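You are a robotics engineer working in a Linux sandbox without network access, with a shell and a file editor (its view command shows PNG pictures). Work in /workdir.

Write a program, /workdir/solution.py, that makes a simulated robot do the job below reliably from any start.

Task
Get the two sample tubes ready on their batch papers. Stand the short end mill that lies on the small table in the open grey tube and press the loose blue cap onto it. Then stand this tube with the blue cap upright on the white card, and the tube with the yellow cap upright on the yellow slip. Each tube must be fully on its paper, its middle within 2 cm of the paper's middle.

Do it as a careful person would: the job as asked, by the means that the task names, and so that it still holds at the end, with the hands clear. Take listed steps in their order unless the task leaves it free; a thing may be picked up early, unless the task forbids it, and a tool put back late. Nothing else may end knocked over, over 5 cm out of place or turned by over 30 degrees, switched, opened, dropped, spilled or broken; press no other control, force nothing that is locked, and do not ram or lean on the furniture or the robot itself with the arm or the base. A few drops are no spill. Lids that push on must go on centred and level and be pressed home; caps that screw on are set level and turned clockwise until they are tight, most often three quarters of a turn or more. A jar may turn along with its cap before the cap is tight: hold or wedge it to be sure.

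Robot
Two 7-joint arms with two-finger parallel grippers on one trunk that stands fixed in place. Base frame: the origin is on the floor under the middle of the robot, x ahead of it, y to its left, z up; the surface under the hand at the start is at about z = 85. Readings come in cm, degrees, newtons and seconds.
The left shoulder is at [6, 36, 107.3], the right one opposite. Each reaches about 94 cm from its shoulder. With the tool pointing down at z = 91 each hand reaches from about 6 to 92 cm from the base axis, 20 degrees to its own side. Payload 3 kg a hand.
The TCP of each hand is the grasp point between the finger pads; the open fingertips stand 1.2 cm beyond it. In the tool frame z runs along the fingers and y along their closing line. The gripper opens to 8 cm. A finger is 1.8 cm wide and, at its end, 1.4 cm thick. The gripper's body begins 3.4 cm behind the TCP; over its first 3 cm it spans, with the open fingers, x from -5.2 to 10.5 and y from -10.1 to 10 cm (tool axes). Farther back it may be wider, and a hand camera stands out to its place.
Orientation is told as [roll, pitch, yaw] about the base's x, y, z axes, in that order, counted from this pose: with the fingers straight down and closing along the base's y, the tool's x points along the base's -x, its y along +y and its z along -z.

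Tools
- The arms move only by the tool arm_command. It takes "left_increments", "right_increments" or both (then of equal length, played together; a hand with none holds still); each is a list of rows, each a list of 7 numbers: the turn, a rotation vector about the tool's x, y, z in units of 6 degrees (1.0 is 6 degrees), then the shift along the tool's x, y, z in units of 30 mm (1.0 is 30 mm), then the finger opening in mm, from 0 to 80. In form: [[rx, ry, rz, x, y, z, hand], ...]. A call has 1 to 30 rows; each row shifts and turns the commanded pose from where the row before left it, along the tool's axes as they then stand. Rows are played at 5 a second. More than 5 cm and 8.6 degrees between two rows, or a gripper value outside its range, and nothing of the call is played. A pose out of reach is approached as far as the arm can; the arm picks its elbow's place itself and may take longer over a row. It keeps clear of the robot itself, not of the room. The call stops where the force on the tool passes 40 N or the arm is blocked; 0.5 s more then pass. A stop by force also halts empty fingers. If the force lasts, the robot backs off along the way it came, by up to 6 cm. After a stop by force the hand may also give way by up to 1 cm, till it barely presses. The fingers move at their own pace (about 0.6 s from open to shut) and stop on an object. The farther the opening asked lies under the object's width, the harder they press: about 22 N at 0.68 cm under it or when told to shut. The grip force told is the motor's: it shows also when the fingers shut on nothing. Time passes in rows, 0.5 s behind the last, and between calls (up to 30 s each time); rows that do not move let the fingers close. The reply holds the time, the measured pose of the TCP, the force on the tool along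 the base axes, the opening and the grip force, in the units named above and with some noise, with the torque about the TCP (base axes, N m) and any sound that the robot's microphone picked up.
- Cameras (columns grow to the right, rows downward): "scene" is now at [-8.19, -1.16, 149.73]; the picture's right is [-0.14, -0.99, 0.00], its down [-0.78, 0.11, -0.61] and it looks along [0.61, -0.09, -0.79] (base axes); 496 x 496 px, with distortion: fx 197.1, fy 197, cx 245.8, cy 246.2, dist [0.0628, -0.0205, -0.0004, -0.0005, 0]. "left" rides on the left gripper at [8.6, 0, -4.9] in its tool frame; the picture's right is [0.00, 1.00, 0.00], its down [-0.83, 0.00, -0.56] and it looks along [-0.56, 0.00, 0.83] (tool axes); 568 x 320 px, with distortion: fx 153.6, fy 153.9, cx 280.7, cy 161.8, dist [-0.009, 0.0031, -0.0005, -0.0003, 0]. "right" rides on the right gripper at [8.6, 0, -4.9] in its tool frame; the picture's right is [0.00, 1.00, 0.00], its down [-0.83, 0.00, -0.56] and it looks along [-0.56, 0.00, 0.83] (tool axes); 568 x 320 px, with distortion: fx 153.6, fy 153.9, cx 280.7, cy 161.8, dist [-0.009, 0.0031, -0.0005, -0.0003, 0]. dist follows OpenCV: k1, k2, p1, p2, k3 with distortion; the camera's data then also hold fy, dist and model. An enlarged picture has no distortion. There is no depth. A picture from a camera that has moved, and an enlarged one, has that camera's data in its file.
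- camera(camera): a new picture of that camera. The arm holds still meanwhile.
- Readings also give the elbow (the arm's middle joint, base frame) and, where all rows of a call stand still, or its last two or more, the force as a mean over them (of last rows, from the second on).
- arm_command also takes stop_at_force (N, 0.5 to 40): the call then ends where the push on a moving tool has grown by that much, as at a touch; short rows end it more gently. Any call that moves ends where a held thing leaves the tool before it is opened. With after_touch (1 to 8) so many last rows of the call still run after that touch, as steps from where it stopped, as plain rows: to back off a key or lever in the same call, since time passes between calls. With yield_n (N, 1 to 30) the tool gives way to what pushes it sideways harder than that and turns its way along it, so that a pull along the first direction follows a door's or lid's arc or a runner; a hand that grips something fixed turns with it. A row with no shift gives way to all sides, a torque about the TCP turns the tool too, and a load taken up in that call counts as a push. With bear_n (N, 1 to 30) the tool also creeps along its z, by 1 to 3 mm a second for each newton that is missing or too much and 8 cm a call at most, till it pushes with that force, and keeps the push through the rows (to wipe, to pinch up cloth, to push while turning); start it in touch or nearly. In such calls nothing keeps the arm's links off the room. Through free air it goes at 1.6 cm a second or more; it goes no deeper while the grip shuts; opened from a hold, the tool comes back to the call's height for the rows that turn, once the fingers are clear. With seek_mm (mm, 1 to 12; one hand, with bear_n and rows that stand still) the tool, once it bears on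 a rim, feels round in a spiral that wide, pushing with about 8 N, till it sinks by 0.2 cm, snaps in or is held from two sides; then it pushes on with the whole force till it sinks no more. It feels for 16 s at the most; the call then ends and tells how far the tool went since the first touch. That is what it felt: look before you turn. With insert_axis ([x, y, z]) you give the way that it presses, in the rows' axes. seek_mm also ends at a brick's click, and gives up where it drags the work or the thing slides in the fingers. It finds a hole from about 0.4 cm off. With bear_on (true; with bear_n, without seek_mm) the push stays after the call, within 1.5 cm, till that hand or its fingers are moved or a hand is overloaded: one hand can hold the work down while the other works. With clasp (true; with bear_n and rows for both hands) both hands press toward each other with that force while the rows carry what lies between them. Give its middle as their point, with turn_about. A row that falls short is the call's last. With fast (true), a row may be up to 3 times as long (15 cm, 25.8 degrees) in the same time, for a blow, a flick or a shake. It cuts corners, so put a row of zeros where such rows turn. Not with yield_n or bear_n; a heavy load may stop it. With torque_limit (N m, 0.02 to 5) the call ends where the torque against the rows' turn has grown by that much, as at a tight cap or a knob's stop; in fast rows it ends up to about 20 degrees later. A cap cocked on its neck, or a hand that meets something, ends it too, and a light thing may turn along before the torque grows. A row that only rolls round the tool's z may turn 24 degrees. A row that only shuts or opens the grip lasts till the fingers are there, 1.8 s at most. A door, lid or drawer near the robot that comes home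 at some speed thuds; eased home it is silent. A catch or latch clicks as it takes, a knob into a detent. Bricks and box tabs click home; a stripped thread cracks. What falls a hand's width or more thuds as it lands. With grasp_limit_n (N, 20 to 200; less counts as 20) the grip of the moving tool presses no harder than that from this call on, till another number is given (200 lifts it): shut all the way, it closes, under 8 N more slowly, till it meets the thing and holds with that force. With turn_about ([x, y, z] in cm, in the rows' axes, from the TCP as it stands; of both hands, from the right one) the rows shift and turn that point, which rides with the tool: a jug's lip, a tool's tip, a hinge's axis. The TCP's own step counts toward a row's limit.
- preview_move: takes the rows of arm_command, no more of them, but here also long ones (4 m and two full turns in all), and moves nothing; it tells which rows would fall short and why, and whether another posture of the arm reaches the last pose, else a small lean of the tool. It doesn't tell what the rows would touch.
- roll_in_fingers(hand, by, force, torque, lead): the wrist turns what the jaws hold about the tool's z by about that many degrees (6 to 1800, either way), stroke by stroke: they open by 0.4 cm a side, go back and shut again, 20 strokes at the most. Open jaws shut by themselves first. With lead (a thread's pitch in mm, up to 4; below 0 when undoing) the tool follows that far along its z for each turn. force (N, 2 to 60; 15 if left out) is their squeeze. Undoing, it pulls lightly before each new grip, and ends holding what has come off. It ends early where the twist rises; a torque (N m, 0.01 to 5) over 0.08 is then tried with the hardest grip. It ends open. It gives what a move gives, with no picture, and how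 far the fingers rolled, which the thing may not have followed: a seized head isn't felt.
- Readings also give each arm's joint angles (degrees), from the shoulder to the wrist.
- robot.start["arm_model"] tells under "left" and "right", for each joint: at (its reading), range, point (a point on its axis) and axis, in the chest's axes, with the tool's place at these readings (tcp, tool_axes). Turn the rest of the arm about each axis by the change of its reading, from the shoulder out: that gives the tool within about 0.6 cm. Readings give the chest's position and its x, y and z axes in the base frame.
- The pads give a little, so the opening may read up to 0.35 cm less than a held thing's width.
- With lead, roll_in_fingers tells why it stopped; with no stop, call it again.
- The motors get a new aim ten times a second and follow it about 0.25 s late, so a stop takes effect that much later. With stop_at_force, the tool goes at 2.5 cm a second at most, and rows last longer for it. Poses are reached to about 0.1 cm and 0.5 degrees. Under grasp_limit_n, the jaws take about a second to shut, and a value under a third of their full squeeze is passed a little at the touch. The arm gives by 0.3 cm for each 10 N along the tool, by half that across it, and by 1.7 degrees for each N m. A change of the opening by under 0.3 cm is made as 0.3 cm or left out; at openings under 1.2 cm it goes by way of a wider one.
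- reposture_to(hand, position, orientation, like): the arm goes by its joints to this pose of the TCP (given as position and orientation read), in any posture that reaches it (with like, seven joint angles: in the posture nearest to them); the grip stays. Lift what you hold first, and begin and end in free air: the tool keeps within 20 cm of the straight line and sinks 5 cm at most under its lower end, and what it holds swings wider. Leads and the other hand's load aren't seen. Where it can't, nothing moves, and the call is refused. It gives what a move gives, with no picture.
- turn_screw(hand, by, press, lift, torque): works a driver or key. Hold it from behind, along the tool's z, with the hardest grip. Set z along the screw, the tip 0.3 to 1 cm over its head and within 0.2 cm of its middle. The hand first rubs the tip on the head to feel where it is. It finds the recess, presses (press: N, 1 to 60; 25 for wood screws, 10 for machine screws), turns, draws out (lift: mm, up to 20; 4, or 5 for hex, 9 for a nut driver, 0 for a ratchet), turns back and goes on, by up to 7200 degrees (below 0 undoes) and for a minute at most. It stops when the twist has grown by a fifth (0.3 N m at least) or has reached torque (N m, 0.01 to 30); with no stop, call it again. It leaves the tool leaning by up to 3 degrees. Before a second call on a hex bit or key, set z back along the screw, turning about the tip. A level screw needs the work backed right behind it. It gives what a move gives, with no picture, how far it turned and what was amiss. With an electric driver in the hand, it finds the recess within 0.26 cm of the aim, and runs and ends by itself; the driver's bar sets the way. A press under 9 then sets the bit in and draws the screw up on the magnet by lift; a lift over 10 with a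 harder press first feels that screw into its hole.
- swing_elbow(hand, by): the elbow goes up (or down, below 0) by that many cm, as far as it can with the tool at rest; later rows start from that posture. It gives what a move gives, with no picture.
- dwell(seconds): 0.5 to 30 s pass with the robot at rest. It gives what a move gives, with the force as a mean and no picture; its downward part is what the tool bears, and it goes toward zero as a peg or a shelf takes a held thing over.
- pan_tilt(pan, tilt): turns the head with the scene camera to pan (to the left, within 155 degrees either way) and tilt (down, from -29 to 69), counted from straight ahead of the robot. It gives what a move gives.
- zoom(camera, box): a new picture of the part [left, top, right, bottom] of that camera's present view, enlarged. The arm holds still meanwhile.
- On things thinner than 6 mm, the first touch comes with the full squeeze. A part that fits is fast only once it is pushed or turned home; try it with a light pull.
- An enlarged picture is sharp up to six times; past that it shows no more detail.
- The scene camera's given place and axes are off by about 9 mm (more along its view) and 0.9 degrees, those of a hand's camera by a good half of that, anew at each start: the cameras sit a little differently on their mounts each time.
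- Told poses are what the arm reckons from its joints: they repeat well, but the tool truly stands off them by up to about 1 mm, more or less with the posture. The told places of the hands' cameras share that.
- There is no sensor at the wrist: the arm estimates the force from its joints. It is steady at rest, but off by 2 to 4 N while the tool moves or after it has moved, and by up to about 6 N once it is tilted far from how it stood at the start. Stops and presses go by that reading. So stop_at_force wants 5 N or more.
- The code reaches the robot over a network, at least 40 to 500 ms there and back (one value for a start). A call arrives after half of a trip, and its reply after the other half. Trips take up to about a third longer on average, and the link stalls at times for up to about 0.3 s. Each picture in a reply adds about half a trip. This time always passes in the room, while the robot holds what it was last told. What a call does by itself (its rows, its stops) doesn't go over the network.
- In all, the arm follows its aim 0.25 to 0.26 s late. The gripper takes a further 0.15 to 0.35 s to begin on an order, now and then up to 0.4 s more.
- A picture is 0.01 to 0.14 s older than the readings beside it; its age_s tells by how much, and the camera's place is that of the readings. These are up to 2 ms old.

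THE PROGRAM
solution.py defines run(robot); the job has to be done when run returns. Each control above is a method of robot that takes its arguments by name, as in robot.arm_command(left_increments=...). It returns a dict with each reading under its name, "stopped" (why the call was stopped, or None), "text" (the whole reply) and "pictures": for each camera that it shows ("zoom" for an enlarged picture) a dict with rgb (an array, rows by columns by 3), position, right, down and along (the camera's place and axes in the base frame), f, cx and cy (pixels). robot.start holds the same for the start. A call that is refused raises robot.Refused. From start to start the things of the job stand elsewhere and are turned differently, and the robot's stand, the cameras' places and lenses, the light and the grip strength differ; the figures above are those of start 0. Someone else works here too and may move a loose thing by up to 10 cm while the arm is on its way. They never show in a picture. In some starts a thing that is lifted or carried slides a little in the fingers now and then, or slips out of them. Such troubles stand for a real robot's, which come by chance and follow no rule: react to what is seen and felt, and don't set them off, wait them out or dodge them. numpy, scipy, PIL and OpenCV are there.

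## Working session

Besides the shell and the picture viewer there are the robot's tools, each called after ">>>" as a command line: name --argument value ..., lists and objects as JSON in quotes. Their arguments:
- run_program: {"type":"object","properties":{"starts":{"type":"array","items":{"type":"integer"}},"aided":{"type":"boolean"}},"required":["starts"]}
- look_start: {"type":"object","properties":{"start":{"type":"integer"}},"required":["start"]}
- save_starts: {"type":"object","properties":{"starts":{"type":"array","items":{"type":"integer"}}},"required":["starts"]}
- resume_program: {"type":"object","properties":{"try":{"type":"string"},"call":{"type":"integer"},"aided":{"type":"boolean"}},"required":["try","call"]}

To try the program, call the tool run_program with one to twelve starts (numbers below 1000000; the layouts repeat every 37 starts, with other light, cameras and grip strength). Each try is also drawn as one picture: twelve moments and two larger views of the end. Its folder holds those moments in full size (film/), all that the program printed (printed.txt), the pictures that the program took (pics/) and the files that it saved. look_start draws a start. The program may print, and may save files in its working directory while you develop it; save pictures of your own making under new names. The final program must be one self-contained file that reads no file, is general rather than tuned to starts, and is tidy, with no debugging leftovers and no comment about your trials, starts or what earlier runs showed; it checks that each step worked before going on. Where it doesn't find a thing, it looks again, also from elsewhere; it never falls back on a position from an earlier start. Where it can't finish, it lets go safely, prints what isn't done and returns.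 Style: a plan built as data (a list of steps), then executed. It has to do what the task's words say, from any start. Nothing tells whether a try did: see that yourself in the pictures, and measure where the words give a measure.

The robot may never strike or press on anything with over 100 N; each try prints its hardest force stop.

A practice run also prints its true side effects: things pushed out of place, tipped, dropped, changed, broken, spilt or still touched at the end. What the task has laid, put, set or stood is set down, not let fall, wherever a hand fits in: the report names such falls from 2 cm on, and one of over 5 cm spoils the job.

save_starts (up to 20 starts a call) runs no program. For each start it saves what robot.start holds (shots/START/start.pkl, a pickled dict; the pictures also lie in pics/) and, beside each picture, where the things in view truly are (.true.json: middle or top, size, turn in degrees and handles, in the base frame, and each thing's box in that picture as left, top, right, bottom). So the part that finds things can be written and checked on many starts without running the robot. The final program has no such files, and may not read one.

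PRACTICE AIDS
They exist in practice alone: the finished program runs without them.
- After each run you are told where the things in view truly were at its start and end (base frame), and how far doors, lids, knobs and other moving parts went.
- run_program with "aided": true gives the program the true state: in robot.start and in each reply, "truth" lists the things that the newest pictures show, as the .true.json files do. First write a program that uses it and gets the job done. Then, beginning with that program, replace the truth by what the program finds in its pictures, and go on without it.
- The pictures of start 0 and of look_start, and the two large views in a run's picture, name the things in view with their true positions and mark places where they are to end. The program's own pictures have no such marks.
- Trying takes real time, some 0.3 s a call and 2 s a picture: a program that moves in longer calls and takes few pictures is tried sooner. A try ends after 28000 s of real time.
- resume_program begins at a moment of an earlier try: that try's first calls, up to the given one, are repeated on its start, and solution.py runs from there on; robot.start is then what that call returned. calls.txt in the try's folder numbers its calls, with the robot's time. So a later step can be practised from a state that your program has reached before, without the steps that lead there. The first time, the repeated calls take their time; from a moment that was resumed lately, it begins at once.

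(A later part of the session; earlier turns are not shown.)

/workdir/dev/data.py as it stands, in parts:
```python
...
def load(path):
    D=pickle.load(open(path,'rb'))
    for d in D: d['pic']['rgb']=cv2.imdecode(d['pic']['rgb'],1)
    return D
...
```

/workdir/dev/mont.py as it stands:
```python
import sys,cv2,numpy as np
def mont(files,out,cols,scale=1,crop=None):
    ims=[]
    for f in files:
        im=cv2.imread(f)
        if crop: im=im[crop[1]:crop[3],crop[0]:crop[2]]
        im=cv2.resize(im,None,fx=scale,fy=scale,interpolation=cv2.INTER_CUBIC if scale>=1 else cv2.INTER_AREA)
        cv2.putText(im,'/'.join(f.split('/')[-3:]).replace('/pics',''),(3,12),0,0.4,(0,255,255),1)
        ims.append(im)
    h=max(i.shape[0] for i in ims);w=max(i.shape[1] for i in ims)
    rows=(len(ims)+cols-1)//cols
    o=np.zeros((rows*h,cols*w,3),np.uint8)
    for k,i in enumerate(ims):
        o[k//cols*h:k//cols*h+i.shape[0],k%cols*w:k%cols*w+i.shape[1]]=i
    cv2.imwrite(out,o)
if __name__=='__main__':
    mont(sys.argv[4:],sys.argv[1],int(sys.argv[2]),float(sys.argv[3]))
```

View /workdir/dev/m.png

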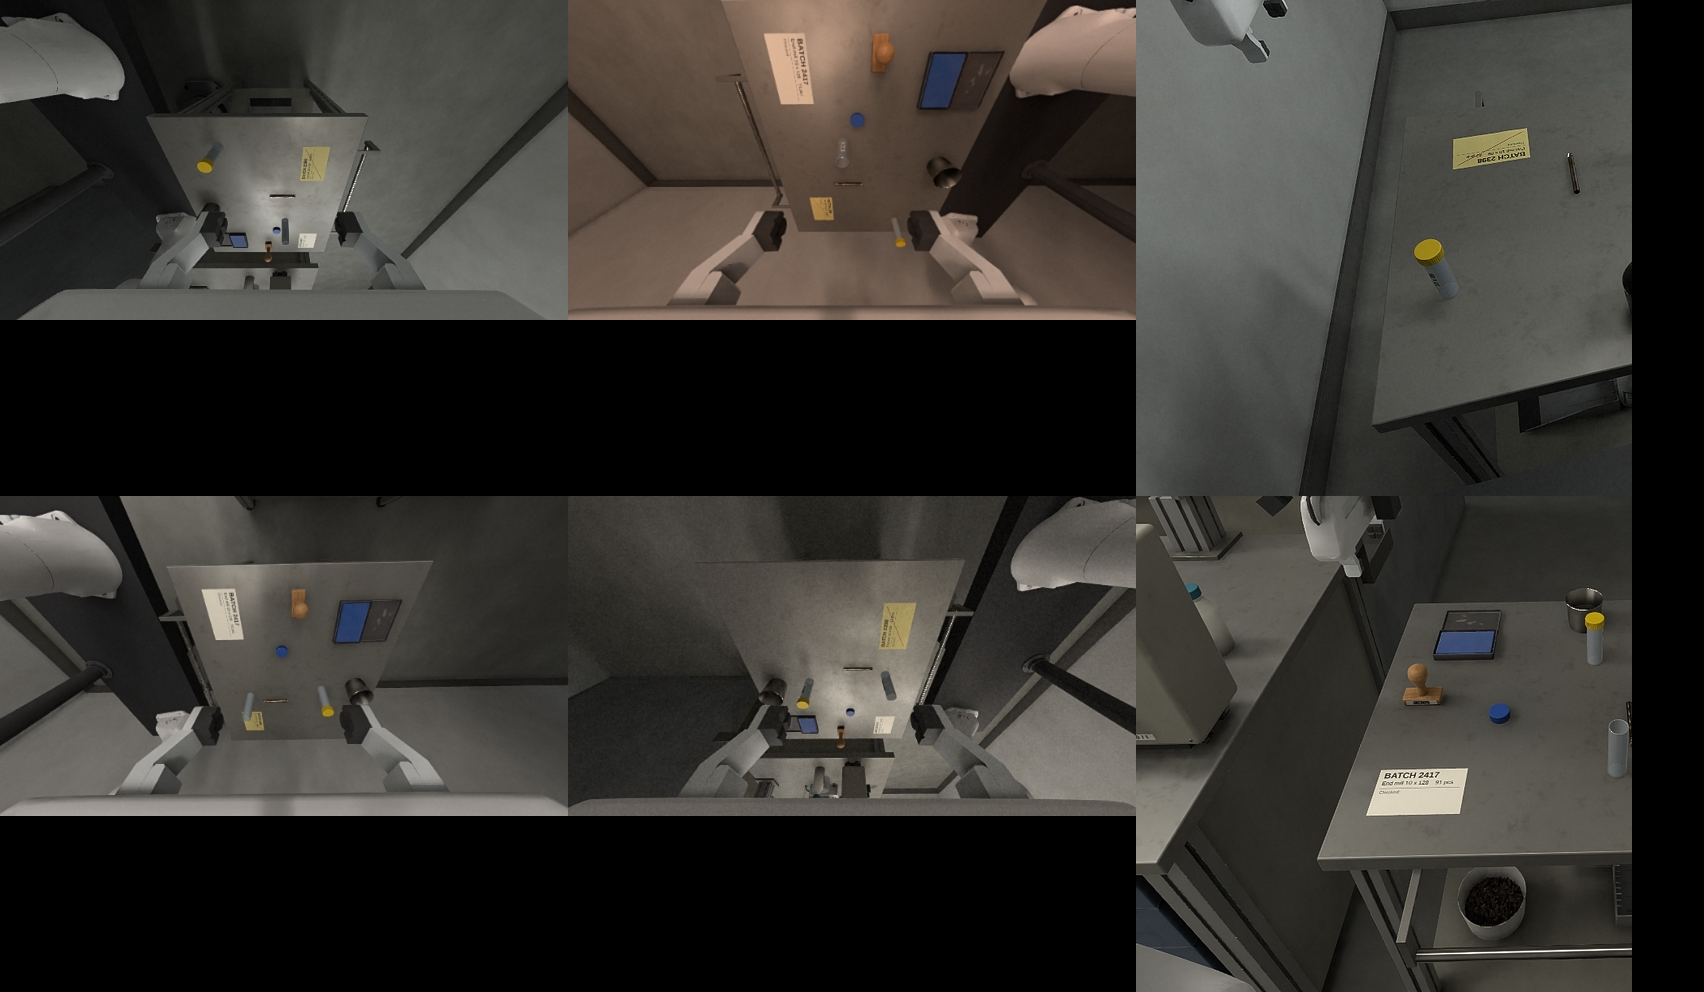

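```bash
cd /workdir; cat > dev/layouts.py <<'E'
import json,glob,numpy as np
def layout(s):
    T={}
    for f in glob.glob(f'/workdir/shots/{s}/pics/*.true.json'):
        for t in json.load(open(f))['things']:
            n=t['name']; c=t.get('centre',t.get('top'))
            k={'short sample mill':'mill','tube':'tube','batch card':'card','spent batch slip':'slip','rubber stamp':'stamp','ink pad':'pad','sample cup':'cup'}.get(n)
            if n=='tube cap': k='cap' if c[2]<88 else 'yellow'
            if k: T[k]=(np.array(c),t.get('yaw'))
    return T
if __name__=='__main__':
    for s in range(20):
        T=layout(s)
        print(s,' '.join(f"{k}({T[k][0][0]:.0f},{T[k][0][1]:.0f})"+(f"{T[k][1]:.0f}" if k in('mill','card') else '') if k in T else k+'?' for k in('mill','tube','yellow','cap','card','slip','stamp','pad','cup')))
E
python3 dev/layouts.py; python3 - <<'E'
import pickle
s=pickle.load(open('/workdir/shots/0/start.pkl','rb'))
print(s.keys()); print(s['arm_model']); print(s['pictures']['left'].keys()); print(s['text'][:600])
E
```

```text
0 mill(56,7)90 tube(58,12) yellow(40,19) cap(54,-14) card(68,-24)90 slip(66,20) stamp(50,-27) pad(33,-22) cup(30,0)
1 mill(56,-3)90 tube(58,-18) yellow(38,16) cap(54,-24) card(68,-34)90 slip(66,10) stamp(50,-37) pad(33,-32) cup(30,-10)
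2 mill(56,7)90 tube(37,-5) yellow(53,-0) cap(54,-14) card(68,-24)90 slip(66,20) stamp(50,-27) pad(33,-22) cup(30,0)
3 mill(54,-7)-90 tube(62,15) yellow(72,-18) cap(56,14) card(42,24)-90 slip(44,-20) stamp(60,27) pad(77,22) cup(80,0)
4 mill(54,-7)-90 tube(35,20) yellow(50,-30) cap(56,14) card(42,24)-90 slip(44,-20) stamp(60,27) pad(77,22) cup(80,0)
5 mill(66,7)90 tube(53,9) yellow(58,3) cap(64,-14) card(78,-24)90 slip(76,20) stamp(60,-27) pad(43,-22) cup(40,0)
6 mill(66,2)90 tube(52,-13) yellow(62,24) cap(64,-19) card(78,-29)90 slip(76,15) stamp(60,-32) pad(43,-27) cup(40,-5)
7 mill(66,7)90 tube(72,3) yellow(76,33) cap(64,-14) card(78,-24)90 slip(76,20) stamp(60,-27) pad(43,-22) cup(40,0)
8 mill(56,7)90 tube(61,-13) yellow(43,15) cap(54,-14) card(68,-24)90 slip(66,20) stamp(50,-27) pad(33,-22) cup(30,0)
9 mill(54,-7)-90 tube(45,-4) yellow(69,-2) cap(56,14) card(42,24)-90 slip(44,-20) stamp(60,27) pad(77,22) cup(80,0)
10 mill(61,7)90 tube(80,-3) yellow(53,7) cap(59,-14) card(73,-24)90 slip(71,20) stamp(55,-27) pad(38,-22) cup(35,0)
11 mill(62,7)90 tube(81,-13) yellow(41,11) cap(59,-14) card(73,-24)90 slip(71,20) stamp(55,-27) pad(38,-22) cup(35,0)
12 mill(56,2)90 tube(76,0) yellow(56,18) cap(54,-19) card(68,-29)90 slip(66,15) stamp(50,-32) pad(33,-27) cup(30,-5)
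13 mill(56,-3)90 tube(36,-19) yellow(55,0) cap(54,-24) card(68,-34)90 slip(66,10) stamp(50,-37) pad(33,-32) cup(30,-10)
14 mill(61,7)90 tube(60,-6) yellow(44,25) cap(59,-14) card(73,-24)90 slip(71,20) stamp(55,-27) pad(38,-22) cup(35,0)
15 mill(56,2)90 tube(58,-7) yellow(48,9) cap(54,-19) card(68,-29)90 slip(66,15) stamp(50,-32) pad(33,-27) cup(30,-5)
16 mill(54,-7)-90 tube(56,-14) yellow(67,-10) cap(56,14) card(42,24)-90 slip(44,-20) stamp(60,27) pad(77,22) cup(80,0)
17 mill(56,-3)90 tube(49,-20) yellow(54,10) cap(54,-24) card(68,-34)90 slip(66,10) stamp(50,-37) pad(33,-32) cup(30,-10)
18 mill(56,7)90 tube(75,-15) yellow(26,15) cap(54,-14) card(68,-24)90 slip(66,20) stamp(50,-27) pad(33,-22) cup(30,0)
19 mill(62,-3)90 tube(69,-24) yellow(44,-8) cap(59,-24) card(73,-34)90 slip(71,10) stamp(55,-37) pad(38,-32) cup(35,-10)
dict_keys(['stopped', 'text', 't', 'left_position', 'left_orientation', 'left_contact_force', 'left_torque', 'left_width', 'left_grip_force', 'left_joint angles', 'left_elbow', 'right_position', 'right_orientation', 'right_contact_force', 'right_torque', 'right_width', 'right_grip_force', 'right_joint angles', 'right_elbow', 'chest position', 'chest axes', 'head pan, tilt', 'pictures', 'arm_model'])
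{'left': {'at': [4.55, -23.37, 7.4, 131.87, 3.11, 71.35, 10.35], 'range': [[-164.0, 164.0], [-99.0, 99.0], [-164.0, 164.0], [6.0, 174.0], [-164.0, 164.0], [-33.0, 179.0], [-209.0, 119.0]], 'point': [[6.0, 36.0, 0.0], [6.0, 36.0, 0.0], [-6.5, 36.99, 29.01], [0.9, 35.34, 32.25], [39.21, 27.88, 27.78], [39.21, 27.88, 27.78], [47.87, 26.3, 17.09]], 'axis': [[0.0, 0.0, -1.0], [0.0793, 0.9969, 0.0], [0.3955, -0.0315, -0.9179], [0.1965, 0.9792, 0.0511], [-0.9321, 0.1704, 0.3196], [0.1798, 0.9837, -0.0002], [-0.0001, 0.0002, 1.0]], 'slides': [False, False, False, False, False, False, False], 'tcp': [47.87, 26.3, 7.09], 'tool_axes': [[-1.0, 0.0002, -0.0001], [0.0002, 1.0, -0.0002], [0.0001, -0.0002, -1.0]]}, 'right': {'at': [8.26, -8.2, 5.59, 111.28, 0.83, 76.92, 13.61], 'range': [[-164.0, 164.0], [-99.0, 99.0], [-164.0, 164.0], [6.0, 174.0], [-164.0, 164.0], [-33.0, 179.0], [-209.0, 119.0]], 'point': [[6.0, -36.0, 0.0], [6.0, -36.0, 0.0], [1.54, -36.65, 31.28], [9.46, -34.68, 32.45], [47.6, -25.33, 31.77], [47.6, -25.33, 31.77], [56.15, -23.26, 21.06]], 'axis': [[0.0, 0.0, 1.0], [-0.1437, 0.9896, 0.0], [-0.1412, -0.0205, 0.9898], [-0.2385, 0.971, -0.0139], [0.9465, 0.2292, -0.227], [-0.2354, 0.9719, 0.0001], [-0.0006, 0.0, -1.0]], 'slides': [False, False, False, False, False, False, False], 'tcp': [56.14, -23.26, 11.06], 'tool_axes': [[-1.0, -0.0001, 0.0006], [-0.0001, 1.0, 0.0], [-0.0006, 0.0, -1.0]]}}
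dict_keys(['position', 'right', 'down', 'along', 'f', 'cx', 'cy', 'fy', 'dist', 'model', 'age_s', 'rgb'])
t: 0.0
left_position: [47.87, 26.31, 114.39]
left_orientation: [0.0, 0.0, 0.0]
left_contact_force: [0.0, 0.0, 0.0]
left_torque: [0.0, 0.0, 0.0]
left_width: 8.0
left_grip_force: 0.0
left_joint angles: [4.5, -23.4, 7.4, 131.9, 3.1, 71.3, 10.3]
left_elbow: [0.9, 35.3, 139.61]
right_position: [56.15, -23.27, 118.37]
right_orientation: [0.0, 0.0, 0.0]
right_contact_force: [0.0, 0.0, 0.0]
right_torque: [0.0, 0.0, 0.0]
right_width: 8.0
right_grip_force: 0.1
right_joint angles: [8.3, -8.2, 5.6, 111.3, 0.8, 76.9, 13.6]
right_elbow: [9.5, -34.7, 139.69]
chest position: [-0.0, 0.0, 107.31]
chest axes: [[
```

```bash
cd /workdir; python3 - <<'E'
import pickle,numpy as np,json,glob
np.set_printoptions(precision=2,suppress=True,linewidth=200)
for s in range(20):
    S=pickle.load(open(f'shots/{s}/start.pkl','rb'))
    p=S['pictures']['scene']
    print(s,S['left_position'],S['right_position'],S['left_orientation'],S['right_orientation'],S['head pan, tilt'],np.array(p['position']),p['f'],p['rgb'].shape[:2],S['pictures']['left']['rgb'].shape[:2])
E
grep -h -i -m3 "fall short\|preview" runs/00[2-6]*/printed.txt | head; head -20 runs/006_start6/calls.txt; ls runs/006_start6 runs/006_start6/pics | head -60
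```

```text
0 [47.87, 26.31, 114.39] [56.15, -23.27, 118.37] [0.0, 0.0, 0.0] [0.0, 0.0, 0.0] [-8.0, 52.1] [ -8.19  -1.16 149.73] 197.1 (496, 496) (320, 568)
1 [33.27, 4.8, 115.13] [46.41, -26.2, 113.86] [0.0, 0.1, 0.0] [-0.1, 0.1, 0.2] [-13.9, 46.3] [ -7.75  -2.14 150.6 ] 213.8 (496, 496) (320, 568)
2 [55.24, 18.21, 117.12] [46.04, -23.18, 115.23] [0.0, 0.0, 0.0] [0.0, -0.1, 0.1] [-7.2, 50.7] [ -8.02  -1.06 149.93] 222.6 (496, 496) (320, 568)
3 [55.88, 29.46, 112.83] [59.39, -18.67, 110.93] [0.0, 0.0, 0.0] [0.0, 0.1, 0.0] [7.1, 49.2] [ -7.85   1.08 150.15] 233.2 (496, 496) (320, 568)
4 [48.16, 23.29, 108.74] [56.41, -19.87, 113.03] [0.0, 0.1, 0.0] [0.0, 0.0, -0.1] [2.5, 53.4] [ -8.27   0.35 149.53] 246.6 (496, 496) (320, 568)
5 [62.34, 31.5, 113.03] [49.69, -13.43, 111.99] [0.0, 0.0, 0.0] [0.0, 0.0, 0.1] [0.3, 38.8] [ -6.83   0.05 151.81] 215.6 (496, 496) (320, 568)
6 [63.1, 15.7, 116.9] [53.72, -25.65, 111.11] [0.0, 0.0, -0.1] [0.0, 0.0, 0.0] [-4.4, 44.0] [ -7.3   -0.7  150.95] 222.5 (496, 496) (320, 568)
7 [63.66, 28.97, 110.41] [62.84, -27.7, 109.77] [0.0, 0.0, 0.0] [0.0, 0.0, 0.1] [8.9, 46.0] [ -7.57   1.39 150.65] 204.4 (496, 496) (320, 568)
8 [65.26, 18.85, 110.53] [48.13, -19.18, 113.55] [0.0, 0.2, 0.0] [0.1, 0.0, 0.1] [-6.2, 51.2] [ -8.07  -0.91 149.85] 209.0 (496, 496) (320, 568)
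9 [59.53, 22.09, 112.23] [59.99, -21.58, 107.75] [0.0, 0.0, 0.0] [0.0, 0.0, 0.0] [-1.2, 37.1] [ -6.07  -0.22 151.62] 207.6 (496, 496) (320, 568)
10 [58.32, 27.17, 109.25] [62.15, -30.06, 117.51] [0.0, 0.0, 0.0] [0.0, -0.1, 0.1] [2.3, 43.8] [ -7.26   0.36 150.99] 229.8 (496, 496) (320, 568)
11 [53.71, 12.77, 115.29] [57.48, -29.03, 115.64] [0.0, 0.0, 0.0] [0.0, -0.1, 0.0] [-4.8, 47.6] [ -7.65  -0.73 150.4 ] 238.3 (496, 496) (320, 568)
12 [63.5, 20.57, 115.86] [60.26, -22.99, 109.45] [0.0, 0.0, 0.1] [0.0, -0.1, 0.2] [-11.8, 33.7] [ -6.68  -2.04 152.67] 198.3 (496, 496) (320, 568)
13 [33.26, 4.46, 117.49] [54.34, -42.61, 108.61] [0.1, 0.0, 0.1] [0.0, 0.0, 0.1] [-11.0, 40.4] [ -7.13  -1.81 151.53] 221.6 (496, 496) (320, 568)
14 [61.4, 24.82, 112.84] [62.75, -24.35, 109.64] [0.2, 0.0, 0.1] [0.0, 0.0, 0.1] [7.9, 52.4] [ -8.23   1.13 149.69] 206.2 (496, 496) (320, 568)
15 [63.28, 27.15, 108.0] [49.22, -27.7, 107.62] [0.0, 0.0, 0.0] [0.0, 0.0, 0.0] [4.4, 52.7] [ -8.2    0.63 149.64] 203.7 (496, 496) (320, 568)
16 [57.46, 15.79, 111.64] [49.35, -30.65, 118.04] [0.0, 0.0, 0.0] [-0.1, 0.1, 0.0] [6.8, 43.7] [ -7.31   1.08 151.  ] 225.2 (496, 496) (320, 568)
17 [62.11, 17.51, 117.91] [43.76, -32.33, 113.33] [0.1, 0.0, 0.1] [0.0, 0.0, 0.1] [-0.2, 53.5] [ -8.28  -0.03 149.53] 213.4 (496, 496) (320, 568)
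18 [48.54, 17.18, 109.53] [56.75, -24.52, 111.07] [0.1, 0.1, 0.0] [0.0, 0.0, 0.0] [3.1, 54.9] [ -8.45   0.43 149.34] 204.8 (496, 496) (320, 568)
19 [42.85, 56.1, 111.54] [53.47, -39.52, 112.38] [0.0, 0.0, 0.0] [0.0, 0.1, 0.1] [-14.4, 47.6] [ -7.89  -2.18 150.4 ] 244.9 (496, 496) (320, 568)
{'stopped': None, 'text': 'left hand would fall short: row 1 (row 1: the arm is stretched; short by 27.3 cm and 0.0 degrees; no clear posture reaches the last pose from here)', 'left hand would fall short': 'row 1 (row 1: the arm is stretched; short by 27.3 cm and 0.0 degrees; no clear posture reaches the last pose from here)', 'truth': [{'name': 'short sample mill', 'centre': [56.5, 7.0, 85.5], 'size': [1.0, 1.0, 8.9], 'yaw': 90.0, 'tilt': 90, 'foot_top_z': [85.0, 86.0]}, {'name': 'tube', 'top': [58.2, 11.5, 85.4], 'size': [1.6, 1.6], 'yaw': 72.0}, {'name': 'short tool tube', 'centre': [58.2, 11.5, 89.7], 'size': [2.8, 2.8, 9.4], 'yaw': 72.0, 'tilt': 0, 'foot_top_z': [85.0, 94.4]}, {'name': 'batch card', 'centre': [68.0, -24.0, 85.0], 'size': [12.7, 7.6, 0.0], 'yaw': 90.0, 'tilt': 0, 'foot_top_z': [85.0, 85.0]}, {'name': 'short tool tube', 'centre': [39.5, 19.4, 89.7], 'size': [2.8, 2.8, 9.4], 'yaw': 55.0, 'tilt': 0, 'foot_top_z': [85.0, 94.4]}, {'name': 'spent batch slip', 'centre': [66.0, 20.0, 85.0], 'corners': [[62.2, 26.3, 85.0], [62.2, 13.6, 85.0], [69.8, 13.7, 85.0], [69.8, 26.3, 85.0]], 'top_z': 85.1, 'own_corners': [[69.8, 13.7, 85.0], [69.8, 26.3, 85.0], [62.2, 26.3, 85.0], [62.2, 13.6, 85.0]], 'lies_open': 1.0}, {'name': 'tube cap', 'centre': [39.5, 19.4, 94.0], 'size': [3.3, 3.2, 1.4], 'yaw': 55.0, 'tilt': 0, 'foot_top_z': [93.3, 94.7]}, {'name': 'rubber stamp', 'centre': [50.0, -27.0, 88.9], 'size': [6.2, 3.2, 7.8], 'yaw': 90.0, 'tilt': 0, 'foot_top_z': [85.0, 92.8], 'handles':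 [[50.0, -27.0, 91.1]]}, {'name': 'tube cap', 'centre': [54.0, -14.0, 85.7], 'size': [3.3, 3.2, 1.4], 'yaw': 90.0, 'tilt': 0, 'foot_top_z': [85.0, 86.4]}, {'name': 'ink pad', 'centre': [33.0, -22.0, 85.8], 'size': [11.0, 14.4, 1.6], 'yaw': 90.0, 'tilt': 0, 'foot_top_z': [85.0, 86.6]}, {'name': 'emergency stop', 'centre': [64.7, -62.0, 113.0], 'handles': [[65.0, -62.0, 113.0]], 'moves': 'slides', 'axis': [-1.0, 0.0, 0.0], 'now': -0.0, 'shut_open': [0.0, 0.8]}, {'name': 'sample cup', 'centre': [30.0, 0.0, 88.0], 'size': [7.2, 7.0, 6.0], 'yaw': 90.0, 'tilt': 0, 'foot_top_z': [85.0, 91.0]}], 'pictures': {}}
1 1.6 s arm_command
2 3.8 s arm_command
3 5.7 s arm_command
4 7.1 s arm_command
5 7.2 s camera
6 7.3 s zoom
7 8.9 s arm_command
8 11.1 s arm_command
9 11.2 s camera
10 11.3 s zoom
11 16.0 s arm_command
12 16.0 s camera
13 16.2 s zoom
14 16.3 s camera
15 16.4 s zoom
16 20.6 s arm_command
17 20.7 s camera
18 20.9 s zoom
19 22.5 s arm_command
20 22.6 s camera
runs/006_start6:
calls.txt
film
film.png
pics
printed.txt
solution.py

runs/006_start6/pics:
000_left.json
000_left.png
000_right.json
000_right.png
000_scene.json
000_scene.png
006_left.json
006_left.png
007_zoom.json
007_zoom.png
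011_left.json
011_left.png
012_zoom.json
012_zoom.png
014_left.json
014_left.png
015_zoom.json
015_zoom.png
017_scene.json
017_scene.png
018_zoom.json
018_zoom.png
020_left.json
020_left.png
021_zoom.json
021_zoom.png
024_left.json
024_left.png
025_zoom.json
025_zoom.png
034_scene.json
034_scene.png
038_right.json
038_right.png
039_zoom.json
039_zoom.png
041_scene.json
041_scene.png
044_right.json
044_right.png
045_zoom.json
045_zoom.png
048_scene.json
048_scene.png
051_right.json
051_right.png
052_zoom.json
052_zoom.png
055_scene.json
055_scene.png
058_right.json
```

```bash
cd /workdir; cut -c1-210 runs/006_start6/printed.txt | tail -60; sed -n '/^def run/,$p' runs/006_start6/solution.py | tail -32
```

```text
move [ 45. -35. 115.] err [ 0.02 -0.02  0.03] [ 0.1 -0.1  0. ] t 1.6 right F [-0.5, 1.0, -0.3] w 8.0 0.1 []
move [ 62.55   2.   100.  ] err [-0.02 -0.02 -0.02] [ 0.2  0.1 -0. ] t 3.8 left F [0.8, 0.5, -1.3] w 2.94 0.0 []
move [62.55  2.   88.  ] err [0.   0.   0.02] [ 0.1  0.1 -0. ] t 5.7 left F [0.3, 0.7, -1.1] w 2.94 0.0 []
move [62.55  2.   86.35] err [0.02 0.02 0.02] [ 0.1  0.1 -0. ] t 7.1 left F [0.6, 0.2, -0.7] w 2.94 0.2 []
   TRUTH [('mill', [66.5, 2.0, 85.5], 90), ('tube', [51.5, -12.9, 89.7], 0), ('cap', [64.0, -19.0, 85.7], 0)]
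grip 0 t 8.9 left F [0.5, 0.1, -0.8] w 0.89 26.3 []
move [ 62.55   2.   101.  ] err [-0.05  0.07  0.09] [ 0.1  0.2 -0. ] t 11.1 left F [0.9, 1.2, -2.0] w 0.89 26.1 []
   TRUTH [('mill', [66.4, 2.1, 100.2], 90), ('tube', [51.5, -12.9, 89.7], 0), ('cap', [64.0, -19.0, 85.7], 0)]
move [ 51.5  -12.05 104.  ] err [0.04 0.01 0.  ] [ 0.24 -0.18  0.  ] t 16.0 left F [-1.6, 0.8, -2.4] w 0.89 25.9 []
   TRUTH [('mill', [51.5, -12.9, 100.1], 180), ('tube', [51.5, -12.9, 89.7], 0), ('cap', [64.0, -19.0, 85.7], 0)]
   TRUTH [('mill', [51.5, -12.9, 100.1], 180), ('tube', [51.5, -12.9, 89.7], 0), ('cap', [64.0, -19.0, 85.7], 0)]
move [ 51.5  -12.05  95.5 ] err [-0.05  0.01  0.07] [ 0.24 -0.18 -0.1 ] t 20.6 left F [-3.1, -0.1, -2.3] w 0.89 25.6 []
   TRUTH [('mill', [51.5, -12.9, 91.7], 180), ('tube', [51.5, -12.9, 89.7], 0), ('cap', [64.0, -19.0, 85.7], 0)]
grip 30 t 22.5 left F [-3.3, -0.1, -1.6] w 2.98 0.1 []
   TRUTH [('mill', [51.5, -12.8, 89.8], 180), ('tube', [51.5, -12.9, 89.7], 0), ('cap', [64.0, -19.0, 85.7], 0)]
move [ 51.5  -12.05 104.  ] err [-0.03  0.08  0.03] [ 0.36 -0.18 -0.1 ] t 24.3 left F [-1.9, -0.8, -1.7] w 2.98 0.0 []
move [ 45.  30. 115.] err [0.   0.04 0.13] [ 0.1 -0.1 -0.1] t 28.9 left F [-0.6, 0.7, -0.6] w 5.0 0.0 []
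move [ 64. -19. 104.] err [ 0.05 -0.02  0.08] [-0.1  0.1  0. ] t 31.5 right F [-0.7, 0.4, 1.1] w 5.0 0.0 []
move [ 64.  -19.   86.5] err [ 0.03  0.   -0.02] [0. 0. 0.] t 34.5 right F [-0.4, 0.1, 0.3] w 5.0 0.2 []
grip 0 t 36.0 right F [-0.6, 0.7, 0.0] w 3.17 26.1 []
move [ 64. -19.  99.] err [0.03 0.02 0.05] [0. 0. 0.] t 38.4 right F [-1.2, -0.1, -0.5] w 3.17 25.5 []
   TRUTH [('mill', [51.5, -12.8, 89.8], 180), ('tube', [51.5, -12.9, 89.7], 0), ('cap', [64.0, -19.0, 98.3], 0)]
OFFSET [0.1, 0] [ 51.5 -12.9  85.4]
move [ 51.6 -12.9  96.5] err [ 0.   -0.02 -0.01] [0. 0. 0.] t 41.1 right F [-0.2, 0.8, 0.3] w 3.17 26.5 []
move [ 51.6 -12.9  95. ] err [0.06 0.03 0.02] [0. 0. 0.] t 43.7 right F [-0.6, 1.3, 0.5] w 3.17 26.3 []
   TRUTH [('mill', [51.6, -12.8, 89.9], 180), ('tube', [51.5, -12.9, 89.7], 0), ('cap', [51.6, -12.9, 94.3], 6)]
move [ 51.6 -12.9  99. ] err [-0.02  0.   -0.03] [0. 0. 0.] t 45.6 right F [-0.5, 1.1, -1.2] w 3.17 26.3 []
   TRUTH [('mill', [51.5, -12.8, 89.8], 180), ('tube', [51.5, -12.9, 89.7], 0), ('cap', [51.6, -12.9, 98.3], 6)]
OFFSET [0, 0.2] [ 51.5 -12.9  85.4]
move [ 51.5 -12.7  96.5] err [0.04 0.04 0.  ] [0. 0. 0.] t 46.7 right F [-0.5, -0.7, 0.7] w 3.17 25.7 []
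move [ 51.5 -12.7  95. ] err [0.17 0.05 0.77] [-0.2 -0.4 -0. ] t 49.3 right F [-2.2, -0.6, 16.2] w 3.17 26.1 []
   TRUTH [('mill', [51.6, -12.8, 89.8], 179), ('tube', [51.6, -12.9, 89.7], 1), ('cap', [51.6, -12.7, 95.1], 1)]
move [ 51.5 -12.7  99. ] err [ 0.06  0.   -0.03] [0. 0. 0.] t 51.1 right F [-0.2, 0.5, -0.4] w 3.17 26.1 []
   TRUTH [('mill', [51.6, -12.8, 89.8], 180), ('tube', [51.5, -12.9, 89.7], 0), ('cap', [51.5, -12.7, 98.3], 1)]
OFFSET [-0.2, 0] [ 51.5 -12.9  85.4]
move [ 51.3 -12.9  96.5] err [ 0.02 -0.05 -0.08] [0. 0. 0.] t 52.2 right F [-0.2, 0.1, -0.1] w 3.17 25.7 []
move [ 51.3 -12.9  95. ] err [0.11 0.1  0.71] [ 0.4 -0.6  0. ] t 54.8 right F [-1.8, 0.1, 14.9] w 3.17 25.7 []
   TRUTH [('mill', [51.6, -12.7, 89.8], 179), ('tube', [51.6, -12.8, 89.7], 1), ('cap', [51.4, -12.8, 95.0], 4)]
move [ 51.3 -12.9  99. ] err [ 0.01 -0.01 -0.09] [0. 0. 0.] t 56.6 right F [-0.5, 0.9, -1.2] w 3.17 26.4 []
   TRUTH [('mill', [51.6, -12.8, 89.8], 180), ('tube', [51.6, -12.9, 89.7], 0), ('cap', [51.3, -12.9, 98.2], 3)]
OFFSET [0, -0.3] [ 51.6 -12.9  85.4]
move [ 51.6 -13.2  96.5] err [ 0.06  0.   -0.05] [0. 0. 0.] t 57.8 right F [-0.2, 0.7, -0.6] w 3.17 25.7 []
move [ 51.6 -13.2  95. ] err [0.14 0.08 0.76] [ 0.4 -0.3  0. ] t 60.3 right F [-1.1, -0.5, 16.1] w 3.17 26.4 []
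   TRUTH [('mill', [51.6, -12.7, 89.8], 179), ('tube', [51.6, -12.8, 89.7], 0), ('cap', [51.7, -13.1, 95.0], 1)]
move [ 51.6 -13.2  99. ] err [-0.01  0.01 -0.1 ] [0. 0. 0.] t 62.2 right F [-0.9, 0.4, -0.4] w 3.17 26.1 []
   TRUTH [('mill', [51.6, -12.8, 89.8], 180), ('tube', [51.6, -12.8, 89.7], 0), ('cap', [51.6, -13.2, 98.2], 1)]
OFFSET [0.3, 0] [ 51.6 -12.8  85.4]
move [ 51.9 -12.8  96.5] err [ 0.01  0.06 -0.08] [0. 0. 0.] t 63.3 right F [-0.3, 1.1, 0.2] w 3.17 25.5 []
move [ 51.9 -12.8  95. ] err [0.04 0.08 0.17] [ 0.1 -0.1  0. ] t 65.8 right F [0.6, -0.3, 5.6] w 3.19 26.0 []
   TRUTH [('mill', [51.6, -12.7, 89.8], 180), ('tube', [51.6, -12.8, 89.7], 0), ('cap', [51.9, -12.8, 94.5], 21)]
move [ 51.9 -12.8  99. ] err [ 0.03 -0.01 -0.12] [0. 0. 0.] t 67.7 right F [-0.3, 0.2, -2.1] w 3.19 25.7 []
   TRUTH [('mill', [51.0, -12.8, 89.8], 180), ('tube', [51.0, -12.9, 89.7], 0), ('cap', [51.9, -12.8, 98.2], 21)]
OFFSET [0, 0] [ 51.  -12.9  85.4]
move [ 51.  -12.9  96.5] err [-0.01 -0.02 -0.09] [0. 0. 0.] t 68.8 right F [-1.0, 1.0, -0.4] w 3.19 26.2 []
move [ 51.  -12.9  95. ] err [0.15 0.05 0.42] [ 0.  -0.4  0. ] t 71.4 right F [-1.1, -0.1, 10.7] w 3.19 26.2 []
   TRUTH [('mill', [51.3, -12.8, 89.9], 177), ('tube', [51.3, -12.9, 89.7], 3), ('cap', [51.1, -12.9, 94.9], 11)]
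move [ 51.  -12.9  99. ] err [ 0.    0.   -0.12] [0. 0. 0.] t 73.2 right F [-0.8, 0.2, -1.0] w 3.19 26.2 []
   TRUTH [('mill', [51.0, -12.8, 89.8], 180), ('tube', [51.0, -12.9, 89.7], 0), ('cap', [51.0, -12.9, 98.4], 10)]
    b.move(L,[g[0],g[1],100],ori(0),30)
    b.move(L,[g[0],g[1],88],v=2)
    b.move(L,[g[0],g[1],86.35],v=0.5)
    b.zoom(L,g,60)
    b.grip(L,0)
    b.move(L,[g[0],g[1],101],v=2)
    b.zoom(L,[g[0],g[1],100],60)
    R=ori(90,90)
    b.move(L,[tube[0],tube[1]+0.85,104],R,v=2)
    b.zoom(L,[tube[0],tube[1],100],60)
    b.zoom('scene',[tube[0],tube[1],98],50)
    b.move(L,[tube[0],tube[1]+0.85,95.5],R,v=0.5,stop_at_force=6)
    b.zoom(L,[tube[0],tube[1],94],50)
    b.grip(L,30)
    b.zoom(L,[tube[0],tube[1],94],50)
    b.move(L,[tube[0],tube[1]+0.85,104],R,v=2)
    b.move(L,[45,30,115],ori(0),50)
    H=Rr
    b.move(H,[cap[0],cap[1],104],ori(0),50)
    b.move(H,[cap[0],cap[1],86.5],ori(0),v=1.5)
    b.grip(H,0)
    b.move(H,[cap[0],cap[1],99],ori(0),v=1.5)
    for off in ([0.1,0],[0,0.2],[-0.2,0],[0,-0.3],[0.3,0],[0,0]):
        b.truth()
        tube=np.array([t for t in b.T if t['name']=='tube'][0]['top'])
        x,y=tube[:2]+off
        print('OFFSET',off,tube)
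        b.move(H,[x,y,96.5],ori(0),v=1.5)
        b.move(H,[x,y,95.0],ori(0),v=0.2,hold=2)
        b.zoom(H,[x,y,94],50)
        b.move(H,[x,y,99],ori(0),v=1)
    b.truth()
```

```bash
cd /workdir; python3 dev/mont.py dev/m.png 4 0.8 runs/006_start6/pics/0{06_left,07_zoom,11_left,12_zoom,14_left,18_zoom,20_left,25_zoom,38_right,39_zoom,44_right,45_zoom,51_right,52_zoom}.png
```

```text
(no output)
```

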